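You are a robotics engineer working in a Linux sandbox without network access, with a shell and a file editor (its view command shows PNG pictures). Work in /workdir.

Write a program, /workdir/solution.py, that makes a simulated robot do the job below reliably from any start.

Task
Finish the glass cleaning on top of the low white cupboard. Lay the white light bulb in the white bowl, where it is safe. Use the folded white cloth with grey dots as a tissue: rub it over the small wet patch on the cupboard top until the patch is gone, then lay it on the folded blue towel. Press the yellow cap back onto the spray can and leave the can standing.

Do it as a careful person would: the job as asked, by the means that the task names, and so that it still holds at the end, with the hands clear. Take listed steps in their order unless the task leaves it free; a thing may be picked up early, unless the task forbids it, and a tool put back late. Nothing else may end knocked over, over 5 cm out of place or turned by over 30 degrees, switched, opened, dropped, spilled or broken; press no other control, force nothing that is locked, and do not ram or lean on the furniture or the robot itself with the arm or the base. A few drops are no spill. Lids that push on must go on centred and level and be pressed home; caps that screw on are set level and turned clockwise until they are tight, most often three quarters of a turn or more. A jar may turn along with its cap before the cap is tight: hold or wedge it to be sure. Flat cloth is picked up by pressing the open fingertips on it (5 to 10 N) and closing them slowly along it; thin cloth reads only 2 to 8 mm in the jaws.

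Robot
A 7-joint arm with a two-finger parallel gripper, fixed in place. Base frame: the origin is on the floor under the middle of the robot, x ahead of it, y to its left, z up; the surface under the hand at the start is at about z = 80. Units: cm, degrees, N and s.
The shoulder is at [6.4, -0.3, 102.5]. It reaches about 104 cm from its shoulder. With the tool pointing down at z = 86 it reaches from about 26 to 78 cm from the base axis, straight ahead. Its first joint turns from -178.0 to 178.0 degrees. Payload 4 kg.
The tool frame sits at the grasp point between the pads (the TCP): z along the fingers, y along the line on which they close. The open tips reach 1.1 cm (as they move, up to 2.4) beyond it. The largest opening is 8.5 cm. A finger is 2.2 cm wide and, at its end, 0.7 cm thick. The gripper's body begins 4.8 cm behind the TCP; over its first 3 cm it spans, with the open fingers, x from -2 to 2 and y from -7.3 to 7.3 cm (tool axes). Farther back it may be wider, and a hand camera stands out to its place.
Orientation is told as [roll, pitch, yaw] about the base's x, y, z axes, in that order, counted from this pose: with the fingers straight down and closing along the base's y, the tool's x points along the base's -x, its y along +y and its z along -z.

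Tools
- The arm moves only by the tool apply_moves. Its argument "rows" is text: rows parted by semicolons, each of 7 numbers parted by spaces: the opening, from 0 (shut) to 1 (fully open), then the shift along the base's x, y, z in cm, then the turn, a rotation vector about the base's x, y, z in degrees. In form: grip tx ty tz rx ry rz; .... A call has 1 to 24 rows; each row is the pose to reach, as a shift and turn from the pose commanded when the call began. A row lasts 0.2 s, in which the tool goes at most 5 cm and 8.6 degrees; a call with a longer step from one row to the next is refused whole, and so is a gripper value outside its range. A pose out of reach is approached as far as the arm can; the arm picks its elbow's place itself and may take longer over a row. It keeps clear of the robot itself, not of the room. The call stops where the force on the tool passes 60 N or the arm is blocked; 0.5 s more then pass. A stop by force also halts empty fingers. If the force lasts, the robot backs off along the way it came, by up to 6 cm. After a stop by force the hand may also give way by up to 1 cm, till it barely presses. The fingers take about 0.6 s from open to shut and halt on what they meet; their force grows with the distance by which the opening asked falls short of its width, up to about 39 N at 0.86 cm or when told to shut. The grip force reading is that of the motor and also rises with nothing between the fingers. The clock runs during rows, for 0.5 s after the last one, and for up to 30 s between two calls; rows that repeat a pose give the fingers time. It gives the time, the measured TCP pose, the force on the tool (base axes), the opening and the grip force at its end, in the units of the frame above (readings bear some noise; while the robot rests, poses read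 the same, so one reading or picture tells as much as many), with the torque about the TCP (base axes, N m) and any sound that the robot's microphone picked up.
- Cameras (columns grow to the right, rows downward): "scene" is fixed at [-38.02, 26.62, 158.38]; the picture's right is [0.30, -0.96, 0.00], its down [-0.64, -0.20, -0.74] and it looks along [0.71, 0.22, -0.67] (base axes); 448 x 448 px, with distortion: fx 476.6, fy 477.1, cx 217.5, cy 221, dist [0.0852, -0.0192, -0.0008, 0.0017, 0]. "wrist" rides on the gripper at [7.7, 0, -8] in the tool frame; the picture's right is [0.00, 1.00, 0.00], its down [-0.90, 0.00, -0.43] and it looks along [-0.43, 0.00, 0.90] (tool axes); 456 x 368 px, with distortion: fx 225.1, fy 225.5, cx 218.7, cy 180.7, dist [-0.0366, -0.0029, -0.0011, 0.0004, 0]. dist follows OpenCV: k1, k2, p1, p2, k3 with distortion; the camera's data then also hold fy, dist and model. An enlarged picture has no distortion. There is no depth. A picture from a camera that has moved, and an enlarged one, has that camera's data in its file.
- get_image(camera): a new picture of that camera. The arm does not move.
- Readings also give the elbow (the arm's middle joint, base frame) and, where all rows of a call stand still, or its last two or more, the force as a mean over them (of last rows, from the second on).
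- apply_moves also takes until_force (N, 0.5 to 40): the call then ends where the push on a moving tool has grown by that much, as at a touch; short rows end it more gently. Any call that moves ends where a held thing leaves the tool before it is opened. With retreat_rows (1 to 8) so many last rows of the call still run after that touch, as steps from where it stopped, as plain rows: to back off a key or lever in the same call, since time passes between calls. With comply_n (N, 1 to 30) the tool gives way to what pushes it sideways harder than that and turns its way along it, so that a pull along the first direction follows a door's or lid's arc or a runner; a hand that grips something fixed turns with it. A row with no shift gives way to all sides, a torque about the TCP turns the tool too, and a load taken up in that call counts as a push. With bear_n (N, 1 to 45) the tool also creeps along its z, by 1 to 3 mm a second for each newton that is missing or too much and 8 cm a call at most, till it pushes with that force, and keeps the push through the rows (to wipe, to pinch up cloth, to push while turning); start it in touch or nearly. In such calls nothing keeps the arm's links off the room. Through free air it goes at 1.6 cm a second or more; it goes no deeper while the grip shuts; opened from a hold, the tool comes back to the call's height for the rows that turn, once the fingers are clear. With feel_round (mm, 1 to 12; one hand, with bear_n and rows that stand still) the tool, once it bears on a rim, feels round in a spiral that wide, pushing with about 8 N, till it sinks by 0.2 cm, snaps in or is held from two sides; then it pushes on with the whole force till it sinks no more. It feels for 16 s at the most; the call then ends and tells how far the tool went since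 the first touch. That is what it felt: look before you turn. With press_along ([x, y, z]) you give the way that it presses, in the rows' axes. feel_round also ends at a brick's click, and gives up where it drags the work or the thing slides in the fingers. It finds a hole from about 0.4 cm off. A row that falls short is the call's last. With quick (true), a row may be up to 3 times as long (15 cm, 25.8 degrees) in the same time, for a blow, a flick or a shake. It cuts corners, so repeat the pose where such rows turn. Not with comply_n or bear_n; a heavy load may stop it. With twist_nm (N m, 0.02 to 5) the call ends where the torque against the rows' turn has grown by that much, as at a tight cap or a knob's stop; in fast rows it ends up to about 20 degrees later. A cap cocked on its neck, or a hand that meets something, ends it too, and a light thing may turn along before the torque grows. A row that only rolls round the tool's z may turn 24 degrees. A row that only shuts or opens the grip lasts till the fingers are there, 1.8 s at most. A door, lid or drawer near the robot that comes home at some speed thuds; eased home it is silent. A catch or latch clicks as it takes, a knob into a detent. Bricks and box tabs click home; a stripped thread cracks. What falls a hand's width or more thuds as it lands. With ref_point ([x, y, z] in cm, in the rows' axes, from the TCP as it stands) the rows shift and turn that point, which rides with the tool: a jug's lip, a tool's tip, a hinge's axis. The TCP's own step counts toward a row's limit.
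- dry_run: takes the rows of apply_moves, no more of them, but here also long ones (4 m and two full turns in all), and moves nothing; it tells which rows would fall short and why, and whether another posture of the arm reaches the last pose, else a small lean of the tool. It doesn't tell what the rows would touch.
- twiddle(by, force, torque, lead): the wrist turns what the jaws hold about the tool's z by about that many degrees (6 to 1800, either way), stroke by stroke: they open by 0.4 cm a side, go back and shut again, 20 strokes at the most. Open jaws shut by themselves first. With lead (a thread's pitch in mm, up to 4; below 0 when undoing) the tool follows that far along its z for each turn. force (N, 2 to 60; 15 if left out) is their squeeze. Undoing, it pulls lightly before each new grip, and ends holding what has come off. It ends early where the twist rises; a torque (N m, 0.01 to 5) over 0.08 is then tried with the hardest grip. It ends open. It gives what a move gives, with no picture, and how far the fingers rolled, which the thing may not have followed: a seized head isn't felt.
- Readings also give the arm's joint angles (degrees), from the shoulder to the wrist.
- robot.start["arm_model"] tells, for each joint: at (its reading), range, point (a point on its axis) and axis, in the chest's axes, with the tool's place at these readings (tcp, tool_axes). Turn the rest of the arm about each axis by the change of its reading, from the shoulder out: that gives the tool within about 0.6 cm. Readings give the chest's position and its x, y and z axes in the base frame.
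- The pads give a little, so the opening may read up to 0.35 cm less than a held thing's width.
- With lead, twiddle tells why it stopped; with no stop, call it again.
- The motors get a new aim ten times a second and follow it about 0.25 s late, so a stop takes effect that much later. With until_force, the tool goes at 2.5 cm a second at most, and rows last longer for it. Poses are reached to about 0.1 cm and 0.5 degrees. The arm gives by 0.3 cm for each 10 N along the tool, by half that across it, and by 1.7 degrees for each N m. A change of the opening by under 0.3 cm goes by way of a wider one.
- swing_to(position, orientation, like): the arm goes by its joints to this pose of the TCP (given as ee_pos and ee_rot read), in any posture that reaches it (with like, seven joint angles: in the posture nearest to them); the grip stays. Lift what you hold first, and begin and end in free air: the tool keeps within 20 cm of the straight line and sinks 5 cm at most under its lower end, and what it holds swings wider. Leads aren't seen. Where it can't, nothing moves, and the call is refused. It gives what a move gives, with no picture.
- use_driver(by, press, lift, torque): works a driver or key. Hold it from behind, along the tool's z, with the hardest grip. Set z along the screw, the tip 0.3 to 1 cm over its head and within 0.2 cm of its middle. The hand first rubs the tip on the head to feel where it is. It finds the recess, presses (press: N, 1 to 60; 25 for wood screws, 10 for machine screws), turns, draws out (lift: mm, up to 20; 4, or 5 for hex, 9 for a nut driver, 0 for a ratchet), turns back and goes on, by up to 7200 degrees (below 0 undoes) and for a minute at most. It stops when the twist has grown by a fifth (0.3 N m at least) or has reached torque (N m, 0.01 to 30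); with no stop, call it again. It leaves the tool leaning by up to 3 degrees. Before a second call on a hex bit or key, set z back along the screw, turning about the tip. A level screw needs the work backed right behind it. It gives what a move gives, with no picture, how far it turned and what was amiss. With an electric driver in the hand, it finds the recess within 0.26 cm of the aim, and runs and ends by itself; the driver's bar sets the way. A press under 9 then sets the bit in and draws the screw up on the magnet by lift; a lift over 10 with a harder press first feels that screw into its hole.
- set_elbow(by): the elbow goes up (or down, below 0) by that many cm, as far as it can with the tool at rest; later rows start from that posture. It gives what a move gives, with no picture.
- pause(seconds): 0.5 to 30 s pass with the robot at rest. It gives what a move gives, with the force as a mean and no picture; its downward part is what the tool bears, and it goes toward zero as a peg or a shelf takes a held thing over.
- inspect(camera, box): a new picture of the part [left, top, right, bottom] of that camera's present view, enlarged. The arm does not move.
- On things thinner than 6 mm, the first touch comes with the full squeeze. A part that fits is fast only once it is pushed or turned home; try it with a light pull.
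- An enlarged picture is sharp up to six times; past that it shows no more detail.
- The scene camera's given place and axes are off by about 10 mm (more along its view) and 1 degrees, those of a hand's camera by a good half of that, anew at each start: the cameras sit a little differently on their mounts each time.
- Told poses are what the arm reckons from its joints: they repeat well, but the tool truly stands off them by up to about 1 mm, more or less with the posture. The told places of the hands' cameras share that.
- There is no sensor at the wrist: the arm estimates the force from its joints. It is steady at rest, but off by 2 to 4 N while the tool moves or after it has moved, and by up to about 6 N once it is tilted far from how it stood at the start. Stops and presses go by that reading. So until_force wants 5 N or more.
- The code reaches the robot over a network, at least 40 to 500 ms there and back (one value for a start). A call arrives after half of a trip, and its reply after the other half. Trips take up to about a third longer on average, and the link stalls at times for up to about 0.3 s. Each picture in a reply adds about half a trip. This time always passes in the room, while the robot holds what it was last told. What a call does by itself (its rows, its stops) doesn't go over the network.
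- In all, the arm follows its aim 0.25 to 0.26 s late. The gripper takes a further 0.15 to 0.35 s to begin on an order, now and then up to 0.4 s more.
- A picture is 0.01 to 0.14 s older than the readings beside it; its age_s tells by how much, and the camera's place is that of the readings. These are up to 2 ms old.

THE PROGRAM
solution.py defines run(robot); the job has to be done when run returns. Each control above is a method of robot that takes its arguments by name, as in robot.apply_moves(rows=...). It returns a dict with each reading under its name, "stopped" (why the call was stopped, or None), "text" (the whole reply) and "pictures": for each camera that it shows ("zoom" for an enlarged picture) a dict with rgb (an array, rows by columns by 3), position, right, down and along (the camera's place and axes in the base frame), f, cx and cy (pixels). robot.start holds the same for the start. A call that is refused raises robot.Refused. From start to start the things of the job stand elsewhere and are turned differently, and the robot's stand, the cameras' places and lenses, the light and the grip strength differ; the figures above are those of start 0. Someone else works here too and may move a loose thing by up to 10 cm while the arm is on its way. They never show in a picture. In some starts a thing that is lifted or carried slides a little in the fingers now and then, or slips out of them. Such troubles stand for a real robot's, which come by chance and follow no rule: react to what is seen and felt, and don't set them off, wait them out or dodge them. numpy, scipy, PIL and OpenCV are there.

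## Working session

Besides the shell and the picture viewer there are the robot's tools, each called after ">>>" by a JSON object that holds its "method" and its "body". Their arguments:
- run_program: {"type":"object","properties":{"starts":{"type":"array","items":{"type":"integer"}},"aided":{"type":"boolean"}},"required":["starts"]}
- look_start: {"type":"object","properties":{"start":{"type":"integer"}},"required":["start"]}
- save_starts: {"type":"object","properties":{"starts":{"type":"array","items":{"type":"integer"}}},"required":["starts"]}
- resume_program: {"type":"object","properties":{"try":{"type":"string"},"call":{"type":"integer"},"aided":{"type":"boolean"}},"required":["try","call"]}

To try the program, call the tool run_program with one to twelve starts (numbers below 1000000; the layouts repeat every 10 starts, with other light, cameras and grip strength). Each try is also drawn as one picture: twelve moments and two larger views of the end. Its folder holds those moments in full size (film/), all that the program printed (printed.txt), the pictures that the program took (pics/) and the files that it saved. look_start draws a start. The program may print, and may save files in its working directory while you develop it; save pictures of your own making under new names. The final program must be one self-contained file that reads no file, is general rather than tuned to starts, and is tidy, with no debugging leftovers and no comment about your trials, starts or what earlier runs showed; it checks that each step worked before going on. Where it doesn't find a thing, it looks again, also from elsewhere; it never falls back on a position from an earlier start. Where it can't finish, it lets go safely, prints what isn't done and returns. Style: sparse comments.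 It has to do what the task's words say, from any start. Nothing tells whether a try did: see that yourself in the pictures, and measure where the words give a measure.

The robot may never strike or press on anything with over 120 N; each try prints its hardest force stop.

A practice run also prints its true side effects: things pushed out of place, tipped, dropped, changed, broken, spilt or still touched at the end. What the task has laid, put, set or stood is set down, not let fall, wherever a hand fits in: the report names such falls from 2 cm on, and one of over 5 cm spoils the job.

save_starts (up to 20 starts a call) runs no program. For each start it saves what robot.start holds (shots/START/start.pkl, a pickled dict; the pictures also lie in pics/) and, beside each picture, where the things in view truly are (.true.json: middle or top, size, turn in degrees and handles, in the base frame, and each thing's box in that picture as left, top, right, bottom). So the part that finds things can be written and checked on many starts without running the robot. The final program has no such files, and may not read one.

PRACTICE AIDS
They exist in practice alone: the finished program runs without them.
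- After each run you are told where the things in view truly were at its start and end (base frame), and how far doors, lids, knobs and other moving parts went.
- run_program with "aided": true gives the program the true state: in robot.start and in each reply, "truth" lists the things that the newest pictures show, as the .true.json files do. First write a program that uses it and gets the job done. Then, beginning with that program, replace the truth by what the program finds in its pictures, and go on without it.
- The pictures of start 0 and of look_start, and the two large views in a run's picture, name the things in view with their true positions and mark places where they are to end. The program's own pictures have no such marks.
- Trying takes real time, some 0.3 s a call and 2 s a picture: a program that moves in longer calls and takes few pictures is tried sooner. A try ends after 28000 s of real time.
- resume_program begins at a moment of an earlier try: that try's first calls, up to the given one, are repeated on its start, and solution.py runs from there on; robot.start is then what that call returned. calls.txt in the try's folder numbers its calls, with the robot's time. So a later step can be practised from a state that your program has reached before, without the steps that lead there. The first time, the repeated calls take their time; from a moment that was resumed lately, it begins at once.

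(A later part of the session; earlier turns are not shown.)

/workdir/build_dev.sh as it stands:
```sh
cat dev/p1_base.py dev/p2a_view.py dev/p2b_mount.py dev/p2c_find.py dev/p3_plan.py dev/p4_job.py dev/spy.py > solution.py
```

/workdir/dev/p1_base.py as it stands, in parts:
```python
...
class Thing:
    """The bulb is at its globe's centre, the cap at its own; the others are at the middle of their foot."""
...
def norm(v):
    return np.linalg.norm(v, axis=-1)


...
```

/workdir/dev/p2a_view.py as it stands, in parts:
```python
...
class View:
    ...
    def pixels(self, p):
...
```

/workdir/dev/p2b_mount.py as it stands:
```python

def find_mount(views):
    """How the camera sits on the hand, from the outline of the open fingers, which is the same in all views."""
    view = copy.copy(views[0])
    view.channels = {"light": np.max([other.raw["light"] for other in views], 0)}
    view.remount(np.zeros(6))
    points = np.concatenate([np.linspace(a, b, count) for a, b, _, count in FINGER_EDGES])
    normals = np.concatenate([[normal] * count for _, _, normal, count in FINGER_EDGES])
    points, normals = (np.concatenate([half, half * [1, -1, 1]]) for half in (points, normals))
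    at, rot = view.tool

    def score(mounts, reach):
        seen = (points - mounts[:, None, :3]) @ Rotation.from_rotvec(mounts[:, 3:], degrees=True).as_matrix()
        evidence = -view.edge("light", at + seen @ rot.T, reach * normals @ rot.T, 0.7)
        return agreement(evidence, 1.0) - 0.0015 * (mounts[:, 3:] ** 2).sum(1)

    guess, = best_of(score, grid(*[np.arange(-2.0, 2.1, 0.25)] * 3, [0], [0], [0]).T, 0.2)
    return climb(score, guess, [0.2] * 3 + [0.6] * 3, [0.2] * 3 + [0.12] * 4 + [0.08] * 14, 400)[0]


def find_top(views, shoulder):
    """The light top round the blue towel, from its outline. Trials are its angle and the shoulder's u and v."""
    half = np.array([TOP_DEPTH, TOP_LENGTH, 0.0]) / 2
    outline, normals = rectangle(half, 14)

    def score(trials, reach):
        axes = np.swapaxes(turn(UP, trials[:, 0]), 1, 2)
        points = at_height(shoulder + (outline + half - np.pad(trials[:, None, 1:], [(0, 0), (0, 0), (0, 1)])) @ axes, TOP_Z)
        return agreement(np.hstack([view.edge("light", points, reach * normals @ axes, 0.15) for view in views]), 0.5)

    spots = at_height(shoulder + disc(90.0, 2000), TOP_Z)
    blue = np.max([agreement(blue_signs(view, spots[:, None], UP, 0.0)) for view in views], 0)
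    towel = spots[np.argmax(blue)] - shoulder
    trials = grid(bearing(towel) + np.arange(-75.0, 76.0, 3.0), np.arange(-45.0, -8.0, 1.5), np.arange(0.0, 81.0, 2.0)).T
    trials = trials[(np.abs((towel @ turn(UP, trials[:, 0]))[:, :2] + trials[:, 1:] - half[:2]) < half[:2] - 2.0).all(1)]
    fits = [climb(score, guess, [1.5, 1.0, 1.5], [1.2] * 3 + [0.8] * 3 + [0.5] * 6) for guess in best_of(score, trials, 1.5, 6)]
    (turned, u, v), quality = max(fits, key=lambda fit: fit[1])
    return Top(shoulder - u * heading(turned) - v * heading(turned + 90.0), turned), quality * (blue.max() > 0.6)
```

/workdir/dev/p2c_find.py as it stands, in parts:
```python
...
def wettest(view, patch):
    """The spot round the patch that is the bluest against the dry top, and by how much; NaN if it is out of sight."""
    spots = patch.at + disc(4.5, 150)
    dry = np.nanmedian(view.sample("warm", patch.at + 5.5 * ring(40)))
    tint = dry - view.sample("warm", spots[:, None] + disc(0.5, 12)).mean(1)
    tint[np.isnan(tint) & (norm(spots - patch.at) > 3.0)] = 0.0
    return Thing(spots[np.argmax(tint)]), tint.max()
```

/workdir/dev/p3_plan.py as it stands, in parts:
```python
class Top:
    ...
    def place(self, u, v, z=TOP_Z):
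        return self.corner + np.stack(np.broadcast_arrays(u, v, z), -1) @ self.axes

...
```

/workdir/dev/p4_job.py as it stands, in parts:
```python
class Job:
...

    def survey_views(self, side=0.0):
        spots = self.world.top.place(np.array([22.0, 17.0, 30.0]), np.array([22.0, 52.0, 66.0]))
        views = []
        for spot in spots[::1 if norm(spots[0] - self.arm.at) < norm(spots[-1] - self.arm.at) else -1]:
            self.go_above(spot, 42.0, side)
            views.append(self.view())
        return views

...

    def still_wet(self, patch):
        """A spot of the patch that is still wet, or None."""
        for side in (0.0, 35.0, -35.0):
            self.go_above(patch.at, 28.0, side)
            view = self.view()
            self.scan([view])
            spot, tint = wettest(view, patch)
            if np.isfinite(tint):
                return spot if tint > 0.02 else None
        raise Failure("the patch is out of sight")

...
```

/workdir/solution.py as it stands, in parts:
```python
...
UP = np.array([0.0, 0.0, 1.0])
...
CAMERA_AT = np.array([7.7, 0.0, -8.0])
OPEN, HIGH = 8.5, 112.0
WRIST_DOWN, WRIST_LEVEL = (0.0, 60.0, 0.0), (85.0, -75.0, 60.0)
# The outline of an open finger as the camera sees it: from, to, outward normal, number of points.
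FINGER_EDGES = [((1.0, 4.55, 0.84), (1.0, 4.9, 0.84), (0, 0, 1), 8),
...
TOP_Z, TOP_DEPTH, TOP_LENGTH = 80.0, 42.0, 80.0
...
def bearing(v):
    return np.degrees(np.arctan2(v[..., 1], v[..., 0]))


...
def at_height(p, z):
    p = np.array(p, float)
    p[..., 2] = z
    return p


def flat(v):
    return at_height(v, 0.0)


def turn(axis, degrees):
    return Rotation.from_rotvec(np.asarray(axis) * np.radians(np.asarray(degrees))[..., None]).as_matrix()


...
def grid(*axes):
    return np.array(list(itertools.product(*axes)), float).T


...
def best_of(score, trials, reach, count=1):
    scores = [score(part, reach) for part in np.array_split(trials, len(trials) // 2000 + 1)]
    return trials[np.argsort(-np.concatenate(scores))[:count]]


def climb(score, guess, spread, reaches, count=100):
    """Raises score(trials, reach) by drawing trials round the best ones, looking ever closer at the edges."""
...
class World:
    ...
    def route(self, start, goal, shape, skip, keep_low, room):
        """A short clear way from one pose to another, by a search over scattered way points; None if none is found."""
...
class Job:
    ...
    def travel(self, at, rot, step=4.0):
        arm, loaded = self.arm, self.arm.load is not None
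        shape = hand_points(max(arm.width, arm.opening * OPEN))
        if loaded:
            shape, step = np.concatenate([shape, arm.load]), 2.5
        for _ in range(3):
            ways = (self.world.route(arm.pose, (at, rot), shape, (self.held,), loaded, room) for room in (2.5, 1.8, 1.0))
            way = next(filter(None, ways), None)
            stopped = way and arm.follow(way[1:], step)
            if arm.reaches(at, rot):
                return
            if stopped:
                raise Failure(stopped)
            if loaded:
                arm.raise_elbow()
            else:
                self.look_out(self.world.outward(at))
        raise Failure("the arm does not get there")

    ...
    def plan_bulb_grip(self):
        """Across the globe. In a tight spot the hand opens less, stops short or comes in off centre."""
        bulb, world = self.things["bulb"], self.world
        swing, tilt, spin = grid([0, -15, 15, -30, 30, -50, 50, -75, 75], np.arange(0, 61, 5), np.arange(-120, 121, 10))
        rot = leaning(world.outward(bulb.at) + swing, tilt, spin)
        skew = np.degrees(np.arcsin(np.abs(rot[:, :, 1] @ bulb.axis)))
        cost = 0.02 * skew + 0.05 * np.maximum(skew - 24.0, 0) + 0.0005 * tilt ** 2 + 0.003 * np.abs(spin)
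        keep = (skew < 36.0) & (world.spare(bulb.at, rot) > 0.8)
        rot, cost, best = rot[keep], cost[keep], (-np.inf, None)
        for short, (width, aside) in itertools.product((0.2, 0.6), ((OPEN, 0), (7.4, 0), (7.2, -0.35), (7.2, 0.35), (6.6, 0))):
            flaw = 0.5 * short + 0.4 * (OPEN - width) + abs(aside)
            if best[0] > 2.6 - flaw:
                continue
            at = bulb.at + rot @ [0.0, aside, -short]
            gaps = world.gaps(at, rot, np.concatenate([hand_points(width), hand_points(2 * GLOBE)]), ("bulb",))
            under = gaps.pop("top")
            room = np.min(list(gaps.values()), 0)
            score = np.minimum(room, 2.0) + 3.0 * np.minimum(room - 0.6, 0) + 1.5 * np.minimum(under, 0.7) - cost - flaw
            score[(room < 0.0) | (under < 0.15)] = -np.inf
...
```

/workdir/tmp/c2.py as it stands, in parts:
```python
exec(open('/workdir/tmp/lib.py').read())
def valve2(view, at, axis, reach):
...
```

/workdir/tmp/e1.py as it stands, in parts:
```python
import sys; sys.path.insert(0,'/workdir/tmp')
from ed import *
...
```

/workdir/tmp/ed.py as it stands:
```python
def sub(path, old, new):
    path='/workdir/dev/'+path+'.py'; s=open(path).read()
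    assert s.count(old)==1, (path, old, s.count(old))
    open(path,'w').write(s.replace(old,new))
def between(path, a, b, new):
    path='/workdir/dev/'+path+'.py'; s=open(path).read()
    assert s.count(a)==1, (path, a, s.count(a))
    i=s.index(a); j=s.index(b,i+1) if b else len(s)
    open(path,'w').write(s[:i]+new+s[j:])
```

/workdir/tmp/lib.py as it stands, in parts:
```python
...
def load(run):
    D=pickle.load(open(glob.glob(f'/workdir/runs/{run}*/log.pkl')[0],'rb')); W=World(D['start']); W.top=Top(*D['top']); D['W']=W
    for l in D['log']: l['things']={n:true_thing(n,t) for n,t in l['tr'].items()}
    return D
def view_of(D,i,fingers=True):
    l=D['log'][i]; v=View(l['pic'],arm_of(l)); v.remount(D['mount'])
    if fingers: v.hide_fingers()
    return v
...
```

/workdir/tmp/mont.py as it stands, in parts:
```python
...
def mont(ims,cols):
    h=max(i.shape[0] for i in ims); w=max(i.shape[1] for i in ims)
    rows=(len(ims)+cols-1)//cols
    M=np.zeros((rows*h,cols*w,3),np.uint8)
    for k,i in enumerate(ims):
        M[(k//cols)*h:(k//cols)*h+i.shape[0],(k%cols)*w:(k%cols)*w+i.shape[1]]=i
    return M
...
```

```bash
cd /workdir && python3 - <<'EOF'
import sys; sys.path.insert(0,'/workdir/tmp')
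from ed import *
between('p2b_mount','XXX' if False else 'def find_mount','def find_mount' if False else None,open('/workdir/dev/p2b_mount.py').read()[open('/workdir/dev/p2b_mount.py').read().index('def find_mount'):])
sub('p2b_mount','''        points = at_height(shoulder + (outline + half - np.pad(trials[:, None, 1:], [(0, 0), (0, 0), (0, 1)])) @ axes, TOP_Z)
''','''        points = at_height(shoulder + (outline + half - flat(trials[:, None, [1, 2, 0]])) @ axes, TOP_Z)
''')
between('p2b_mount','    trials = grid(bearing(towel)','    (turned, u, v), quality','''    trials = grid(bearing(towel) + np.arange(-75.0, 76.0, 3.0), np.arange(-45.0, -8.0, 1.5), np.arange(0, 81, 2)).T
    from_middle = (towel @ turn(UP, trials[:, 0]))[:, :2] + trials[:, 1:] - half[:2]
    guesses = best_of(score, trials[(np.abs(from_middle) < half[:2] - 2.0).all(1)], 1.5, 6)
    fits = [climb(score, guess, [1.5, 1.0, 1.5], [1.2] * 3 + [0.8] * 3 + [0.5] * 6) for guess in guesses]
''')
sub('p4_job','''            ways = (self.world.route(arm.pose, (at, rot), shape, (self.held,), loaded, room) for room in (2.5, 1.8, 1.0))
''','''            ways = (self.world.route(arm.pose, (at, rot), shape, (self.held,), loaded, room) for room in ROOMS)
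''')
sub('p4_job','''        for short, (width, aside) in itertools.product((0.2, 0.6), ((OPEN, 0), (7.4, 0), (7.2, -0.35), (7.2, 0.35), (6.6, 0))):
''','''        jaws = (OPEN, 0.0), (7.4, 0.0), (7.2, -0.35), (7.2, 0.35), (6.6, 0.0)
        for short, (width, aside) in itertools.product((0.2, 0.6), jaws):
''')
sub('p1_base','''OPEN, HIGH = 8.5, 112.0
''','''OPEN, HIGH = 8.5, 112.0
ROOMS = 2.5, 1.8, 1.0  # What a route keeps clear round the hand; the later ones serve where it is tight.
''')
EOF
sh build_dev.sh; awk 'length>120' solution.py | head -3; tail -25 dev/p2b_mount.py
```

```text
NAMES = {'light bulb':'bulb','serving bowl':'bowl','folded cleaning cloth':'cloth','folded hand towel':'towel','furniture polish can':'can','lid':'cap'}
        s.r=robot; s.start=robot.start; s.Refused=robot.Refused; s.log=[]; s.calls=[]; s.tr={}; s.last=robot.start; s.tag=''; s.n=0; s.job=None; s.note(robot.start)
                if o and norm(np.array(o['centre'])-t['centre'])>0.6 and norm(np.array(o['centre'])-s.last['ee_pos'])>13 and norm(np.array(t['centre'])-s.last['ee_pos'])>13:
        return agreement(evidence, 1.0) - 0.0015 * (mounts[:, 3:] ** 2).sum(1)

    guess, = best_of(score, grid(*[np.arange(-2.0, 2.1, 0.25)] * 3, [0], [0], [0]).T, 0.2)
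    return climb(score, guess, [0.2] * 3 + [0.6] * 3, [0.2] * 3 + [0.12] * 4 + [0.08] * 14, 400)[0]


def find_top(views, shoulder):
    """The light top round the blue towel, from its outline. Trials are its angle and the shoulder's u and v."""
    half = np.array([TOP_DEPTH, TOP_LENGTH, 0.0]) / 2
    outline, normals = rectangle(half, 14)

    def score(trials, reach):
        axes = np.swapaxes(turn(UP, trials[:, 0]), 1, 2)
        points = at_height(shoulder + (outline + half - flat(trials[:, None, [1, 2, 0]])) @ axes, TOP_Z)
        return agreement(np.hstack([view.edge("light", points, reach * normals @ axes, 0.15) for view in views]), 0.5)

    spots = at_height(shoulder + disc(90.0, 2000), TOP_Z)
    blue = np.max([agreement(blue_signs(view, spots[:, None], UP, 0.0)) for view in views], 0)
    towel = spots[np.argmax(blue)] - shoulder
    trials = grid(bearing(towel) + np.arange(-75.0, 76.0, 3.0), np.arange(-45.0, -8.0, 1.5), np.arange(0, 81, 2)).T
    from_middle = (towel @ turn(UP, trials[:, 0]))[:, :2] + trials[:, 1:] - half[:2]
    guesses = best_of(score, trials[(np.abs(from_middle) < half[:2] - 2.0).all(1)], 1.5, 6)
    fits = [climb(score, guess, [1.5, 1.0, 1.5], [1.2] * 3 + [0.8] * 3 + [0.5] * 6) for guess in guesses]
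    (turned, u, v), quality = max(fits, key=lambda fit: fit[1])
    return Top(shoulder - u * heading(turned) - v * heading(turned + 90.0), turned), quality * (blue.max() > 0.6)
```

>>> {"method": "run_program", "body": {"starts": [250,251,252,253,254,255,256,257,258,259,266,263], "aided": true}}

```text
start 250: the program ran to its end; ended at 325 s after 151 calls; force stops 0; side effects: none; picture: runs/028_start250/film.png
truly, at the start (base frame, cm): light bulb middle [19.3, 75.5, 82.9], turned -150.0 degrees; serving bowl middle [52.5, 39.8, 84.0], turned -135.0 degrees; folded cleaning cloth middle [14.8, 46.1, 81.0], turned 112.0 degrees; folded hand towel middle [33.2, 29.0, 82.7], turned -135.0 degrees; furniture polish can middle [22.7, 64.7, 89.7], turned -100.0 degrees
truly, at the end (base frame, cm): light bulb middle [52.5, 39.7, 83.7], turned -156.0 degrees; serving bowl middle [52.5, 39.8, 84.0], turned -135.0 degrees; folded cleaning cloth middle [32.9, 29.4, 86.5], turned 96.0 degrees; folded hand towel middle [33.2, 29.0, 82.7], turned -135.0 degrees; furniture polish can middle [22.7, 64.7, 89.7], turned -100.0 degrees; lid middle [22.7, 64.7, 99.0], turned -99.0 degrees
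truly, parts that move: left low cupboard door turns from 0 (shut) to 108 (open) degrees: 0 at the start, 0 to 0 on the way, 0 at the end; right low cupboard door turns from 0 (shut) to 108 (open) degrees: 0 at the start, 0 to 0 on the way, 0 at the end
find_top ok call 12 pic 6 t 19.2 cpu 8
   {'cap': [33.1, 36.3], 'can': [29.7, 53.8], 'bowl': [33.4, 15.1], 'bulb': [33.0, 64.3], 'cloth': [11.3, 46.0], 'towel': [11.8, 20.8], 'patch': [14.7, 65.9]}
stow_bulb ok call 30 pic 10 t 61.8 cpu 6
  spot cloth pic 11 err 0.0 at [13.3 59.  80. ] from [14.4 63.9 80. ]
wipe ok call 84 pic 18 t 181.1 cpu 4
  spot cloth pic 20 err 0.3 at [ 7.9 60.7 80. ] from [ 5. 66. 80.]
  MOVED cloth [33.0, 29.4, 87.8] 95.0 -> [32.9, 29.4, 86.5] 96.0 0 call 123 hand [25.71, 15.66, 97.53]
lay_cloth ok call 127 pic 25 t 290.0 cpu 5
  call 142 snap stopped in row 13: the force on the tool changed by as much  [22.62, 64.76, 99.24] 5.7 
fit_cap ok call 145 pic 30 t 318.4 cpu 1
done

start 251: the program ran to its end; ended at 336 s after 137 calls; force stops 0; side effects: none; picture: runs/028_start251/film.png
truly, at the start (base frame, cm): light bulb middle [17.7, 74.2, 82.9], turned 103.0 degrees; serving bowl middle [56.1, 43.4, 84.0], turned -135.0 degrees; folded cleaning cloth middle [22.0, 48.3, 81.0], turned 43.0 degrees; folded hand towel middle [36.8, 32.5, 82.7], turned -135.0 degrees; furniture polish can middle [30.3, 65.2, 89.7], turned 79.0 degrees
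truly, at the end (base frame, cm): light bulb middle [55.6, 43.4, 83.7], turned 95.0 degrees; serving bowl middle [56.1, 43.3, 84.0], turned -135.0 degrees; folded cleaning cloth middle [37.6, 30.7, 86.5], turned -16.0 degrees; folded hand towel middle [36.8, 32.5, 82.7], turned -135.0 degrees; furniture polish can middle [30.2, 65.2, 89.7], turned 79.0 degrees; lid middle [30.2, 65.2, 99.0], turned -124.0 degrees
truly, parts that move: left low cupboard door turns from 0 (shut) to 108 (open) degrees: 0 at the start, 0 to 0 on the way, 0 at the end; right low cupboard door turns from 0 (shut) to 108 (open) degrees: 0 at the start, 0 to 0 on the way, 0 at the end
find_top ok call 11 pic 5 t 17.9 cpu 7
   {'cap': [33.0, 36.4], 'can': [30.3, 48.8], 'bowl': [33.4, 15.2], 'bulb': [29.2, 66.1], 'cloth': [12.7, 42.7], 'towel': [12.9, 20.7], 'patch': [14.8, 66.0]}
stow_bulb ok call 28 pic 9 t 63.5 cpu 5
wipe ok call 75 pic 16 t 182.3 cpu 4
  spot cloth pic 18 err 0.3 at [ 6.5 60.1 80. ] from [ 4.7 66.7 80. ]
  MOVED cloth [37.8, 31.1, 88.8] -16.0 -> [37.6, 30.7, 86.5] -16.0 0 call 109 hand [29.22, 19.82, 97.67]
lay_cloth ok call 113 pic 22 t 293.8 cpu 4
  call 128 snap stopped in row 12: the force on the tool changed by as much  [30.29, 65.16, 99.27] 5.65 
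fit_cap ok call 131 pic 27 t 327.7 cpu 2
done

start 252: the program ran to its end; ended at 362 s after 147 calls; force stops 0; side effects: none; picture: runs/028_start252/film.png
truly, at the start (base frame, cm): light bulb middle [10.8, 84.4, 82.9], turned 39.0 degrees; serving bowl middle [52.5, 39.8, 84.0], turned -135.0 degrees; folded cleaning cloth middle [14.7, 48.2, 81.0], turned 69.0 degrees; folded hand towel middle [33.2, 29.0, 82.7], turned -135.0 degrees; furniture polish can middle [27.7, 66.5, 89.7], turned -104.0 degrees
truly, at the end (base frame, cm): light bulb middle [52.2, 39.5, 83.9], turned 54.0 degrees; serving bowl middle [52.5, 39.8, 84.0], turned -135.0 degrees; folded cleaning cloth middle [32.5, 29.2, 86.5], turned 99.0 degrees; folded hand towel middle [33.2, 29.0, 82.7], turned -135.0 degrees; furniture polish can middle [27.7, 66.4, 89.7], turned -105.0 degrees; lid middle [27.7, 66.4, 99.0], turned -103.0 degrees
truly, parts that move: left low cupboard door turns from 0 (shut) to 108 (open) degrees: 0 at the start, 0 to 0 on the way, 0 at the end; right low cupboard door turns from 0 (shut) to 108 (open) degrees: 0 at the start, 0 to 0 on the way, 0 at the end
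find_top ok call 11 pic 5 t 18.8 cpu 8
   {'cap': [33.1, 36.1], 'can': [34.5, 51.2], 'bowl': [33.3, 14.7], 'bulb': [37.7, 76.2], 'cloth': [12.3, 47.5], 'towel': [11.6, 20.8], 'patch': [14.5, 65.9]}
stow_bulb ok call 28 pic 9 t 65.5 cpu 4
  spot cloth pic 10 err 0.2 at [14.2 59.5 80. ] from [14.5 65.3 80. ]
wipe ok call 80 pic 17 t 198.7 cpu 5
  MOVED cloth [32.6, 29.7, 88.7] 97.0 -> [32.5, 29.2, 86.5] 99.0 0 call 119 hand [26.31, 15.61, 97.46]
lay_cloth ok call 123 pic 24 t 320.2 cpu 5
  call 138 snap stopped in row 12: the force on the tool changed by as much  [27.59, 66.56, 99.37] 5.67 
fit_cap ok call 141 pic 29 t 353.6 cpu 1
done

start 253: the program ran to its end; ended at 330 s after 124 calls; force stops 0; side effects: none; picture: runs/028_start253/film.png
truly, at the start (base frame, cm): light bulb middle [12.1, 77.4, 82.9], turned -47.0 degrees; serving bowl middle [52.5, 46.9, 84.0], turned -135.0 degrees; folded cleaning cloth middle [16.3, 54.5, 81.0], turned -135.0 degrees; folded hand towel middle [33.2, 36.1, 82.7], turned -135.0 degrees; furniture polish can middle [26.4, 64.5, 89.7], turned 141.0 degrees
truly, at the end (base frame, cm): light bulb middle [52.4, 47.0, 83.8], turned -47.0 degrees; serving bowl middle [52.5, 46.9, 84.0], turned -135.0 degrees; folded cleaning cloth middle [33.5, 35.3, 86.5], turned 178.0 degrees; folded hand towel middle [33.2, 36.0, 82.7], turned -135.0 degrees; furniture polish can middle [26.2, 64.4, 89.7], turned 141.0 degrees; lid middle [26.2, 64.4, 99.0], turned -166.0 degrees
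truly, parts that move: left low cupboard door turns from 0 (shut) to 108 (open) degrees: 0 at the start, 0 to 0 on the way, 0 at the end; right low cupboard door turns from 0 (shut) to 108 (open) degrees: 0 at the start, 0 to 0 on the way, 0 at the end
find_top ok call 10 pic 5 t 17.8 cpu 7
   {'cap': [33.0, 36.4], 'can': [27.1, 46.1], 'bowl': [33.3, 15.3], 'bulb': [26.0, 63.1], 'cloth': [13.1, 44.0], 'towel': [12.1, 21.5], 'patch': [14.6, 66.0]}
stow_bulb ok call 27 pic 9 t 67.7 cpu 5
wipe ok call 71 pic 16 t 189.3 cpu 4
  spot cloth pic 18 err 0.1 at [ 5.9 61.1 80. ] from [ 4.9 66.2 80. ]
  MOVED cloth [34.1, 35.8, 89.4] 178.0 -> [33.5, 35.3, 86.5] 178.0 0 call 96 hand [25.95, 22.29, 97.37]
lay_cloth ok call 100 pic 21 t 282.1 cpu 3
  call 115 snap stopped in row 12: the force on the tool changed by as much  [26.28, 64.51, 99.31] 5.59 
fit_cap ok call 118 pic 26 t 319.2 cpu 1
done

start 254: the program ran to its end; ended at 323 s after 148 calls; force stops 0; side effects: none; picture: runs/028_start254/film.png
truly, at the start (base frame, cm): light bulb middle [54.3, 56.9, 82.9], turned -180.0 degrees; serving bowl middle [65.3, -4.0, 84.0], turned 180.0 degrees; folded cleaning cloth middle [46.4, 24.9, 81.0], turned 11.0 degrees; folded hand towel middle [44.0, 2.0, 82.7], turned 180.0 degrees; furniture polish can middle [65.7, 25.4, 89.7], turned 102.0 degrees
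truly, at the end (base frame, cm): light bulb middle [65.4, -4.1, 83.8], turned 174.0 degrees; serving bowl middle [65.4, -4.0, 84.0], turned 180.0 degrees; folded cleaning cloth middle [42.4, 3.0, 86.5], turned 68.0 degrees; folded hand towel middle [44.0, 2.0, 82.7], turned 180.0 degrees; furniture polish can middle [65.6, 25.3, 89.7], turned 102.0 degrees; lid middle [65.6, 25.3, 99.0], turned 147.0 degrees
truly, parts that move: left low cupboard door turns from 0 (shut) to 108 (open) degrees: 0 at the start, 0 to 0 on the way, 0 at the end; right low cupboard door turns from 0 (shut) to 108 (open) degrees: 0 at the start, 0 to 0 on the way, 0 at the end
find_top ok call 10 pic 5 t 16.6 cpu 7
   {'cap': [32.8, 36.4], 'can': [33.5, 44.4], 'bowl': [33.2, 15.2], 'bulb': [19.9, 76.4], 'cloth': [13.7, 46.2], 'towel': [12.3, 20.5], 'patch': [14.7, 65.9]}
stow_bulb ok call 27 pic 9 t 57.3 cpu 4
  spot cloth pic 10 err 0.0 at [14.8 56.6 80. ] from [14.6 62.  80. ]
  spot cloth pic 14 err 0.4 at [12.6 56.6 80. ] from [11.4 50.3 80. ]
wipe ok call 81 pic 17 t 181.5 cpu 4
  spot cloth pic 19 err 0.1 at [ 7.6 62.7 80. ] from [ 4.6 67.  80. ]
  MOVED cloth [42.6, 3.4, 88.8] 65.0 -> [42.4, 3.0, 86.5] 68.0 0 call 120 hand [30.32, -3.91, 97.51]
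lay_cloth ok call 124 pic 24 t 286.9 cpu 5
  call 139 snap stopped in row 11: the force on the tool changed by as much  [65.7, 25.42, 99.23] 5.61 
fit_cap ok call 142 pic 29 t 316.4 cpu 1
done

start 255: the program ran to its end; ended at 334 s after 137 calls; force stops 0; side effects: none; picture: runs/028_start255/film.png
truly, at the start (base frame, cm): light bulb middle [16.0, 78.3, 82.9], turned 115.0 degrees; serving bowl middle [56.1, 43.4, 84.0], turned -135.0 degrees; folded cleaning cloth middle [21.1, 52.8, 81.0], turned -26.0 degrees; folded hand towel middle [36.8, 32.5, 82.7], turned -135.0 degrees; furniture polish can middle [27.6, 70.2, 89.7], turned -60.0 degrees; lid middle [41.0, 58.0, 82.6], turned -135.0 degrees
truly, at the end (base frame, cm): light bulb middle [56.0, 43.1, 83.8], turned 117.0 degrees; serving bowl middle [56.1, 43.3, 84.0], turned -135.0 degrees; folded cleaning cloth middle [37.4, 32.4, 86.5], turned 7.0 degrees; folded hand towel middle [36.8, 32.5, 82.7], turned -135.0 degrees; furniture polish can middle [27.6, 70.2, 89.7], turned -59.0 degrees; lid middle [27.6, 70.2, 99.0], turned -120.0 degrees
truly, parts that move: left low cupboard door turns from 0 (shut) to 108 (open) degrees: 0 at the start, 0 to 0 on the way, 0 at the end; right low cupboard door turns from 0 (shut) to 108 (open) degrees: 0 at the start, 0 to 0 on the way, 0 at the end
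find_top ok call 10 pic 5 t 18.7 cpu 7
   {'cap': [32.8, 36.5], 'can': [32.1, 54.5], 'bowl': [33.2, 15.3], 'bulb': [30.3, 70.5], 'cloth': [14.9, 46.6], 'towel': [12.5, 21.0], 'patch': [14.7, 66.1]}
stow_bulb ok call 27 pic 9 t 64.3 cpu 4
wipe ok call 74 pic 16 t 181.8 cpu 4
  MOVED cloth [37.1, 32.6, 87.9] 8.0 -> [37.4, 32.4, 86.5] 7.0 0 call 109 hand [31.27, 18.09, 97.22]
lay_cloth ok call 113 pic 22 t 289.6 cpu 5
  call 128 snap stopped in row 15: the force on the tool changed by as much  [27.73, 70.24, 99.25] 5.6 
fit_cap ok call 131 pic 27 t 324.9 cpu 1
done

start 256: the program ran to its end; ended at 334 s after 153 calls; force stops 0; side effects: none; picture: runs/028_start256/film.png
truly, at the start (base frame, cm): light bulb middle [16.5, 78.2, 82.9], turned 61.0 degrees; serving bowl middle [56.1, 43.4, 84.0], turned -135.0 degrees; folded cleaning cloth middle [22.1, 52.3, 81.0], turned 96.0 degrees; folded hand towel middle [36.8, 32.5, 82.7], turned -135.0 degrees; furniture polish can middle [30.2, 72.3, 89.7], turned 78.0 degrees
truly, at the end (base frame, cm): light bulb middle [55.8, 43.1, 83.8], turned 66.0 degrees; serving bowl middle [56.1, 43.4, 84.0], turned -135.0 degrees; folded cleaning cloth middle [34.8, 32.6, 86.5], turned 98.0 degrees; folded hand towel middle [36.8, 32.5, 82.7], turned -135.0 degrees; furniture polish can middle [30.2, 72.3, 89.7], turned 79.0 degrees; lid middle [30.2, 72.3, 99.0], turned -122.0 degrees
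truly, parts that move: left low cupboard door turns from 0 (shut) to 108 (open) degrees: 0 at the start, 0 to 0 on the way, 0 at the end; right low cupboard door turns from 0 (shut) to 108 (open) degrees: 0 at the start, 0 to 0 on the way, 0 at the end
find_top ok call 10 pic 5 t 17.0 cpu 7
   {'cap': [32.9, 36.5], 'can': [35.3, 54.1], 'bowl': [33.3, 15.4], 'bulb': [32.3, 68.6], 'cloth': [15.5, 45.5], 'towel': [11.4, 20.7], 'patch': [14.8, 66.1]}
stow_bulb ok call 27 pic 9 t 57.4 cpu 4
wipe ok call 83 pic 17 t 182.2 cpu 4
  spot cloth pic 19 err 0.1 at [ 8.3 61.1 80. ] from [ 5.1 65.7 80. ]
  MOVED cloth [34.9, 32.2, 87.7] 96.0 -> [34.8, 32.6, 86.5] 98.0 0 call 125 hand [28.63, 19.22, 97.25]
lay_cloth ok call 129 pic 24 t 296.1 cpu 5
  call 144 snap stopped in row 14: the force on the tool changed by as much  [30.09, 72.2, 99.23] 5.65 
fit_cap ok call 147 pic 29 t 326.9 cpu 1
done

start 257: the program ran to its end; ended at 329 s after 143 calls; force stops 0; side effects: none; picture: runs/028_start257/film.png
truly, at the start (base frame, cm): light bulb middle [27.5, 79.6, 82.9], turned -57.0 degrees; serving bowl middle [56.1, 43.4, 84.0], turned -135.0 degrees; folded cleaning cloth middle [24.1, 51.8, 81.0], turned -63.0 degrees; folded hand towel middle [36.8, 32.5, 82.7], turned -135.0 degrees; furniture polish can middle [35.7, 67.3, 89.7], turned -48.0 degrees
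truly, at the end (base frame, cm): light bulb middle [56.3, 44.0, 83.7], turned -61.0 degrees; serving bowl middle [56.0, 43.5, 84.0], turned -136.0 degrees; folded cleaning cloth middle [35.8, 33.0, 86.5], turned -77.0 degrees; folded hand towel middle [36.1, 32.6, 82.7], turned -138.0 degrees; furniture polish can middle [35.7, 67.2, 89.7], turned -48.0 degrees; lid middle [35.7, 67.2, 99.0], turned -128.0 degrees
truly, parts that move: left low cupboard door turns from 0 (shut) to 108 (open) degrees: 0 at the start, 0 to 0 on the way, 0 at the end; right low cupboard door turns from 0 (shut) to 108 (open) degrees: 0 at the start, 0 to 0 on the way, 0 at the end
find_top ok call 10 pic 5 t 17.5 cpu 9
   {'cap': [33.2, 36.1], 'can': [35.9, 46.2], 'bowl': [33.4, 14.8], 'bulb': [38.1, 58.7], 'cloth': [16.2, 43.8], 'towel': [12.6, 20.5], 'patch': [14.6, 65.9]}
stow_bulb ok call 28 pic 9 t 67.6 cpu 7
wipe ok call 82 pic 17 t 190.6 cpu 5
  spot cloth pic 19 err 0.4 at [ 6.9 60.7 80. ] from [ 4.9 66.1 80. ]
  MOVED cloth [36.2, 33.1, 88.6] -78.0 -> [35.8, 33.0, 86.5] -77.0 0 call 115 hand [29.1, 19.97, 97.62]
lay_cloth ok call 119 pic 23 t 290.9 cpu 4
  call 134 snap stopped in row 13: the force on the tool changed by as much  [35.73, 67.27, 99.25] 5.6 
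fit_cap ok call 137 pic 28 t 321.0 cpu 1
done

start 258: the program ran to its end; ended at 423 s after 194 calls; force stops 0; side effects: none; picture: runs/028_start258/film.png
truly, at the start (base frame, cm): light bulb middle [27.6, 69.1, 82.9], turned 50.0 degrees; serving bowl middle [52.5, 39.8, 84.0], turned -135.0 degrees; folded cleaning cloth middle [13.7, 49.5, 81.0], turned -35.0 degrees; folded hand towel middle [33.2, 29.0, 82.7], turned -135.0 degrees; furniture polish can middle [28.9, 57.9, 89.7], turned -87.0 degrees
truly, at the end (base frame, cm): light bulb middle [52.2, 39.5, 83.8], turned 66.0 degrees; serving bowl middle [52.5, 39.8, 84.0], turned -135.0 degrees; folded cleaning cloth middle [33.9, 28.1, 86.5], turned -84.0 degrees; folded hand towel middle [32.0, 29.3, 82.7], turned -139.0 degrees; furniture polish can middle [28.9, 57.9, 89.7], turned -87.0 degrees; lid middle [28.9, 57.9, 99.0], turned -142.0 degrees
truly, parts that move: left low cupboard door turns from 0 (shut) to 108 (open) degrees: 0 at the start, 0 to 0 on the way, 0 at the end; right low cupboard door turns from 0 (shut) to 108 (open) degrees: 0 at the start, 0 to 0 on the way, 0 at the end
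find_top ok call 10 pic 5 t 16.7 cpu 7
   {'cap': [33.1, 36.1], 'can': [29.4, 44.4], 'bowl': [33.3, 14.9], 'bulb': [38.8, 53.8], 'cloth': [12.6, 49.6], 'towel': [11.7, 20.8], 'patch': [14.5, 66.0]}
stow_bulb ok call 27 pic 9 t 61.0 cpu 8
  spot cloth pic 13 err 0.5 at [12.2 53.5 80. ] from [11. 48. 80.]
  call 70 None stopped in row 10: the held thing left the tool; the command [11.91, 50.01, 84.07] 5.47 
wipe ok call 76 pic 16 t 172.3 cpu 4
  spot cloth pic 18 err 0.3 at [ 5.8 61.5 80. ] from [ 4.8 66.6 80. ]
  MOVED cloth [34.8, 29.1, 89.3] -85.0 -> [33.9, 28.1, 86.5] -84.0 0 call 109 hand [26.46, 15.86, 97.3]
lay_cloth ok call 113 pic 22 t 271.5 cpu 4
  MOVED cap [37.3, 54.4, 86.6] -135.0 -> [42.9, 47.9, 82.6] -109.0 180 call 123 hand [29.28, 49.21, 100.27]
  call 123 thud stopped in row 10: the held thing left the tool; the command [29.28, 49.21, 100.27] 4.45 
fit_cap: it slipped out of the fingers
   call 123 ['fit_cap:1479', 'bring:1045', 'travel:822', 'follow:772', 'send:761', 'take:743'] [ 29.28  49.21 100.27] 4.45
  call 185 snap stopped in row 11: the force on the tool changed by as much  [28.87, 58.04, 99.28] 5.65 
fit_cap ok call 188 pic 42 t 416.4 cpu 8
done

start 259: the program ran to its end; ended at 310 s after 141 calls; force stops 0; side effects: none; picture: runs/028_start259/film.png
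truly, at the start (base frame, cm): light bulb middle [75.1, 50.2, 82.9], turned 56.0 degrees; serving bowl middle [70.3, -9.0, 84.0], turned 180.0 degrees; folded cleaning cloth middle [50.6, 23.0, 81.0], turned -83.0 degrees; folded hand towel middle [49.0, -3.0, 82.7], turned 180.0 degrees; furniture polish can middle [68.5, 29.4, 89.7], turned 79.0 degrees
truly, at the end (base frame, cm): light bulb middle [70.0, -8.8, 83.8], turned 45.0 degrees; serving bowl middle [70.3, -9.0, 84.0], turned 180.0 degrees; folded cleaning cloth middle [48.3, -4.9, 86.4], turned -137.0 degrees; folded hand towel middle [48.6, -2.3, 82.7], turned 177.0 degrees; furniture polish can middle [68.5, 29.4, 89.7], turned 79.0 degrees; lid middle [68.5, 29.4, 99.0], turned -156.0 degrees
truly, parts that move: right low cupboard door turns from 0 (shut) to 108 (open) degrees: 0 at the start, 0 to 0 on the way, 0 at the end; left low cupboard door turns from 0 (shut) to 108 (open) degrees: 0 at the start, 0 to 0 on the way, 0 at the end
find_top ok call 10 pic 5 t 16.5 cpu 10
   {'cap': [33.0, 36.1], 'can': [31.2, 53.4], 'bowl': [33.2, 14.7], 'bulb': [39.3, 76.3], 'cloth': [13.5, 47.2], 'towel': [11.8, 20.4], 'patch': [14.5, 66.0]}
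stow_bulb ok call 27 pic 9 t 61.2 cpu 6
wipe ok call 81 pic 17 t 178.2 cpu 4
  MOVED cloth [49.0, -4.5, 88.1] -137.0 -> [48.3, -4.9, 86.4] -137.0 1 call 113 hand [35.18, -7.9, 97.35]
lay_cloth ok call 117 pic 23 t 275.0 cpu 5
  call 132 snap stopped in row 13: the force on the tool changed by as much  [68.7, 29.45, 99.34] 5.68 
fit_cap ok call 135 pic 28 t 303.7 cpu 1
done

start 266: the program ran to its end; ended at 377 s after 165 calls; force stops 0; side effects: none; picture: runs/028_start266/film.png
truly, at the start (base frame, cm): light bulb middle [16.5, 78.2, 82.9], turned 61.0 degrees; serving bowl middle [56.1, 43.4, 84.0], turned -135.0 degrees; folded cleaning cloth middle [22.1, 52.3, 81.0], turned 96.0 degrees; folded hand towel middle [36.8, 32.5, 82.7], turned -135.0 degrees; furniture polish can middle [30.2, 72.3, 89.7], turned 78.0 degrees; lid middle [41.0, 58.0, 82.6], turned -135.0 degrees
truly, at the end (base frame, cm): light bulb middle [55.8, 43.5, 83.7], turned 66.0 degrees; serving bowl middle [56.0, 43.3, 84.0], turned -135.0 degrees; folded cleaning cloth middle [36.0, 32.3, 86.5], turned 95.0 degrees; folded hand towel middle [36.4, 32.6, 82.7], turned -136.0 degrees; furniture polish can middle [30.2, 72.3, 89.7], turned 78.0 degrees; lid middle [30.2, 72.3, 99.0], turned -120.0 degrees
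truly, parts that move: left low cupboard door turns from 0 (shut) to 108 (open) degrees: 0 at the start, 0 to 0 on the way, 0 at the end; right low cupboard door turns from 0 (shut) to 108 (open) degrees: 0 at the start, 0 to 0 on the way, 0 at the end
find_top ok call 11 pic 5 t 18.1 cpu 6
   {'cap': [33.0, 36.4], 'can': [35.5, 54.0], 'bowl': [33.4, 15.1], 'bulb': [32.1, 68.4], 'cloth': [15.5, 45.4], 'towel': [12.3, 20.5], 'patch': [14.6, 66.0]}
stow_bulb ok call 28 pic 9 t 59.9 cpu 4
  spot cloth pic 10 err 0.0 at [15.1 58.4 80. ] from [14.8 63.4 80. ]
wipe ok call 80 pic 17 t 186.9 cpu 4
  spot cloth pic 19 err 0.1 at [ 8.8 60.7 80. ] from [ 5.  65.9 80. ]
  MOVED cloth [36.5, 33.1, 88.9] 93.0 -> [36.0, 32.3, 86.5] 95.0 0 call 119 hand [29.02, 18.91, 97.42]
lay_cloth ok call 123 pic 24 t 304.6 cpu 5
  MOVED cap [41.0, 57.9, 83.1] -132.0 -> [39.6, 60.1, 82.6] -131.0 0 call 133 hand [33.3, 62.06, 95.44]
  call 133 None stopped in row 7: the held thing left the tool; the commande [33.3, 62.06, 95.44] 4.4 
fit_cap: it slipped out of the fingers
   call 133 ['fit_cap:1479', 'bring:1045', 'travel:822', 'follow:772', 'send:761', 'take:743'] [33.3  62.06 95.44] 4.4
  call 156 snap stopped in row 13: the force on the tool changed by as much  [30.18, 72.35, 99.24] 5.6 
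fit_cap ok call 159 pic 35 t 368.7 cpu 4
done

start 263: the program ran to its end; ended at 323 s after 142 calls; force stops 0; side effects: none; picture: runs/028_start263/film.png
truly, at the start (base frame, cm): light bulb middle [12.1, 77.4, 82.9], turned -47.0 degrees; serving bowl middle [52.5, 46.9, 84.0], turned -135.0 degrees; folded cleaning cloth middle [16.3, 54.5, 81.0], turned -135.0 degrees; folded hand towel middle [33.2, 36.1, 82.7], turned -135.0 degrees; furniture polish can middle [26.4, 64.5, 89.7], turned 141.0 degrees
truly, at the end (base frame, cm): light bulb middle [52.3, 47.0, 83.8], turned -46.0 degrees; serving bowl middle [52.5, 46.9, 84.0], turned -135.0 degrees; folded cleaning cloth middle [34.3, 34.6, 86.5], turned 177.0 degrees; folded hand towel middle [33.2, 36.1, 82.7], turned -135.0 degrees; furniture polish can middle [26.4, 64.5, 89.7], turned 141.0 degrees; lid middle [26.4, 64.5, 99.0], turned -165.0 degrees
truly, parts that move: left low cupboard door turns from 0 (shut) to 108 (open) degrees: 0 at the start, 0 to 0 on the way, -0 at the end; right low cupboard door turns from 0 (shut) to 108 (open) degrees: 0 at the start, 0 to 0 on the way, 0 at the end
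find_top ok call 10 pic 5 t 16.0 cpu 9
   {'cap': [33.1, 36.4], 'can': [27.2, 46.2], 'bowl': [33.5, 15.3], 'bulb': [26.2, 63.1], 'cloth': [13.3, 44.0], 'towel': [12.3, 21.5], 'patch': [14.6, 66.1]}
stow_bulb ok call 27 pic 9 t 62.8 cpu 5
wipe ok call 81 pic 17 t 185.8 cpu 5
  spot cloth pic 19 err 0.2 at [ 6.4 60.4 80. ] from [ 4.7 66.7 80. ]
  MOVED cloth [34.6, 35.1, 88.8] 176.0 -> [34.3, 34.6, 86.5] 177.0 0 call 114 hand [27.83, 22.16, 97.54]
lay_cloth ok call 118 pic 23 t 284.4 cpu 5
  call 133 snap stopped in row 12: the force on the tool changed by as much  [26.47, 64.56, 99.24] 5.62 
fit_cap ok call 136 pic 28 t 315.8 cpu 1
done
```

View /workdir/runs/028_start258/film.png

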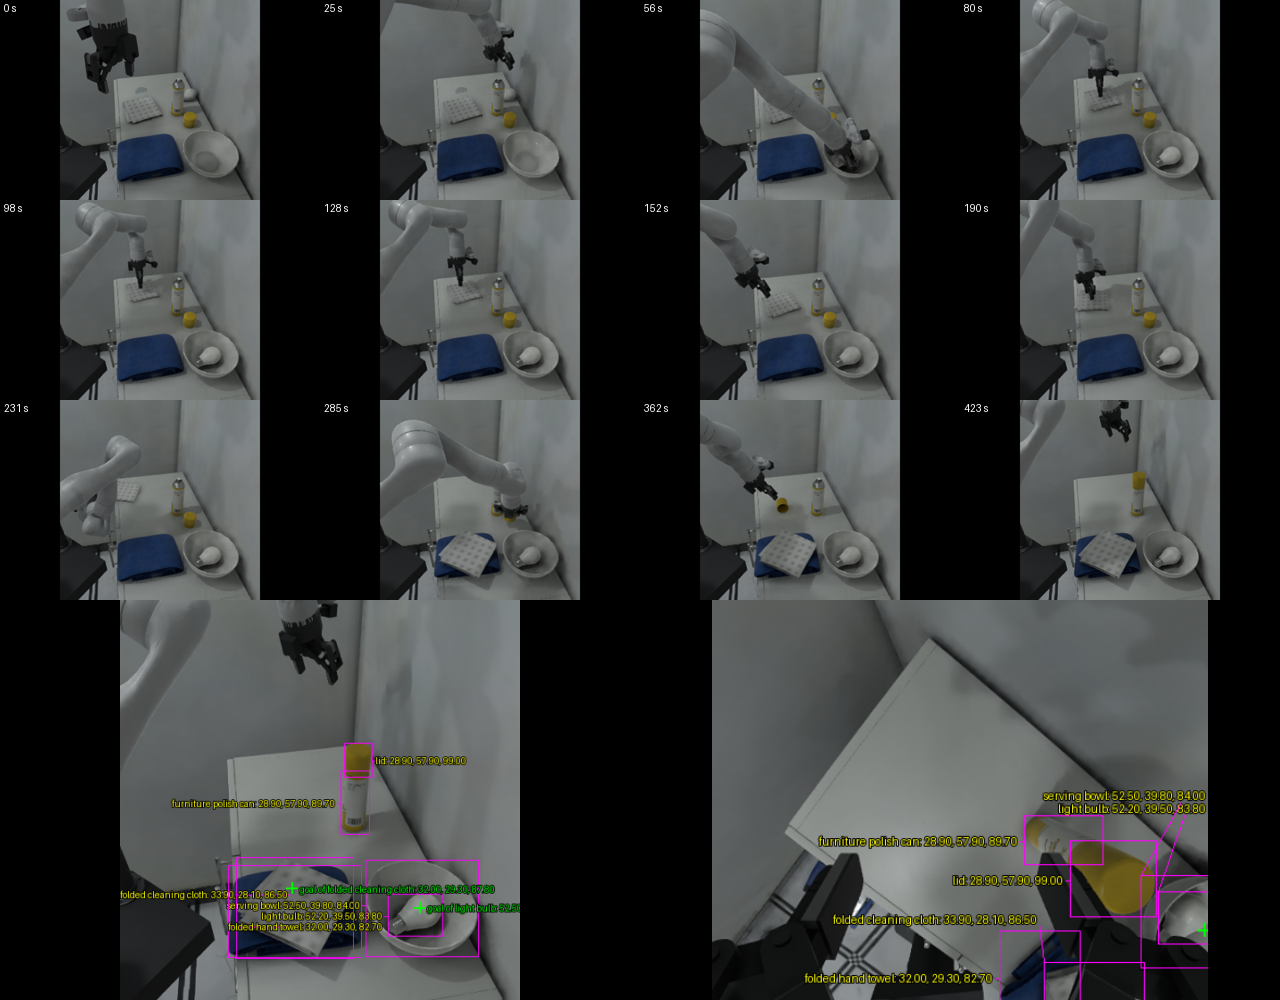

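```bash
cd /workdir && export OMP_NUM_THREADS=1 && cat > tmp/w1.py <<'EOF'
exec(open('/workdir/tmp/lib.py').read())
ims=[]
for p in sorted(glob.glob('/workdir/runs/'+sys.argv[1]+'*/log.pkl')):
    run=p.split('/')[-2]; D=load(run); W=D['W']; patch=Thing(W.top.place(14.65,66.0))
    idx=[i for i,l in enumerate(D['log']) if 'still_wet' in l['tag']]
    first=[i for i,l in enumerate(D['log']) if 'survey_views' in l['tag']][:3]
    first=min(first,key=lambda i:norm(flat(view_of(D,i).at-patch.at)))
    out=[]
    for i in [first,idx[-1],len(D['log'])-1, len(D['log'])-3]:
        v=view_of(D,i); u,w=np.meshgrid(np.linspace(7,-7,112),np.linspace(7,-7,112),indexing='ij')
        pts=W.top.place(14.65+u,66+w); px=v.pixels(pts).astype(np.float32)
        im=cv2.remap(v.picture['rgb'],px,None,cv2.INTER_LINEAR).astype(float); m=np.median(im.reshape(-1,3),0)+1
        out.append(np.clip((im/m-1)*600+128,0,255).astype(np.uint8)[:,:,::-1])
    im=np.hstack(out[:3]).copy(); cv2.putText(im,run[-3:]+' %d %.3f'%(len(idx),wettest(view_of(D,idx[-1]),patch)[1]),(2,12),0,0.4,(0,0,255),1); ims.append(im)
cv2.imwrite('/workdir/tmp/a.png',mont(ims,4))
EOF
python3 tmp/w1.py 028
```

```text
(no output)
```

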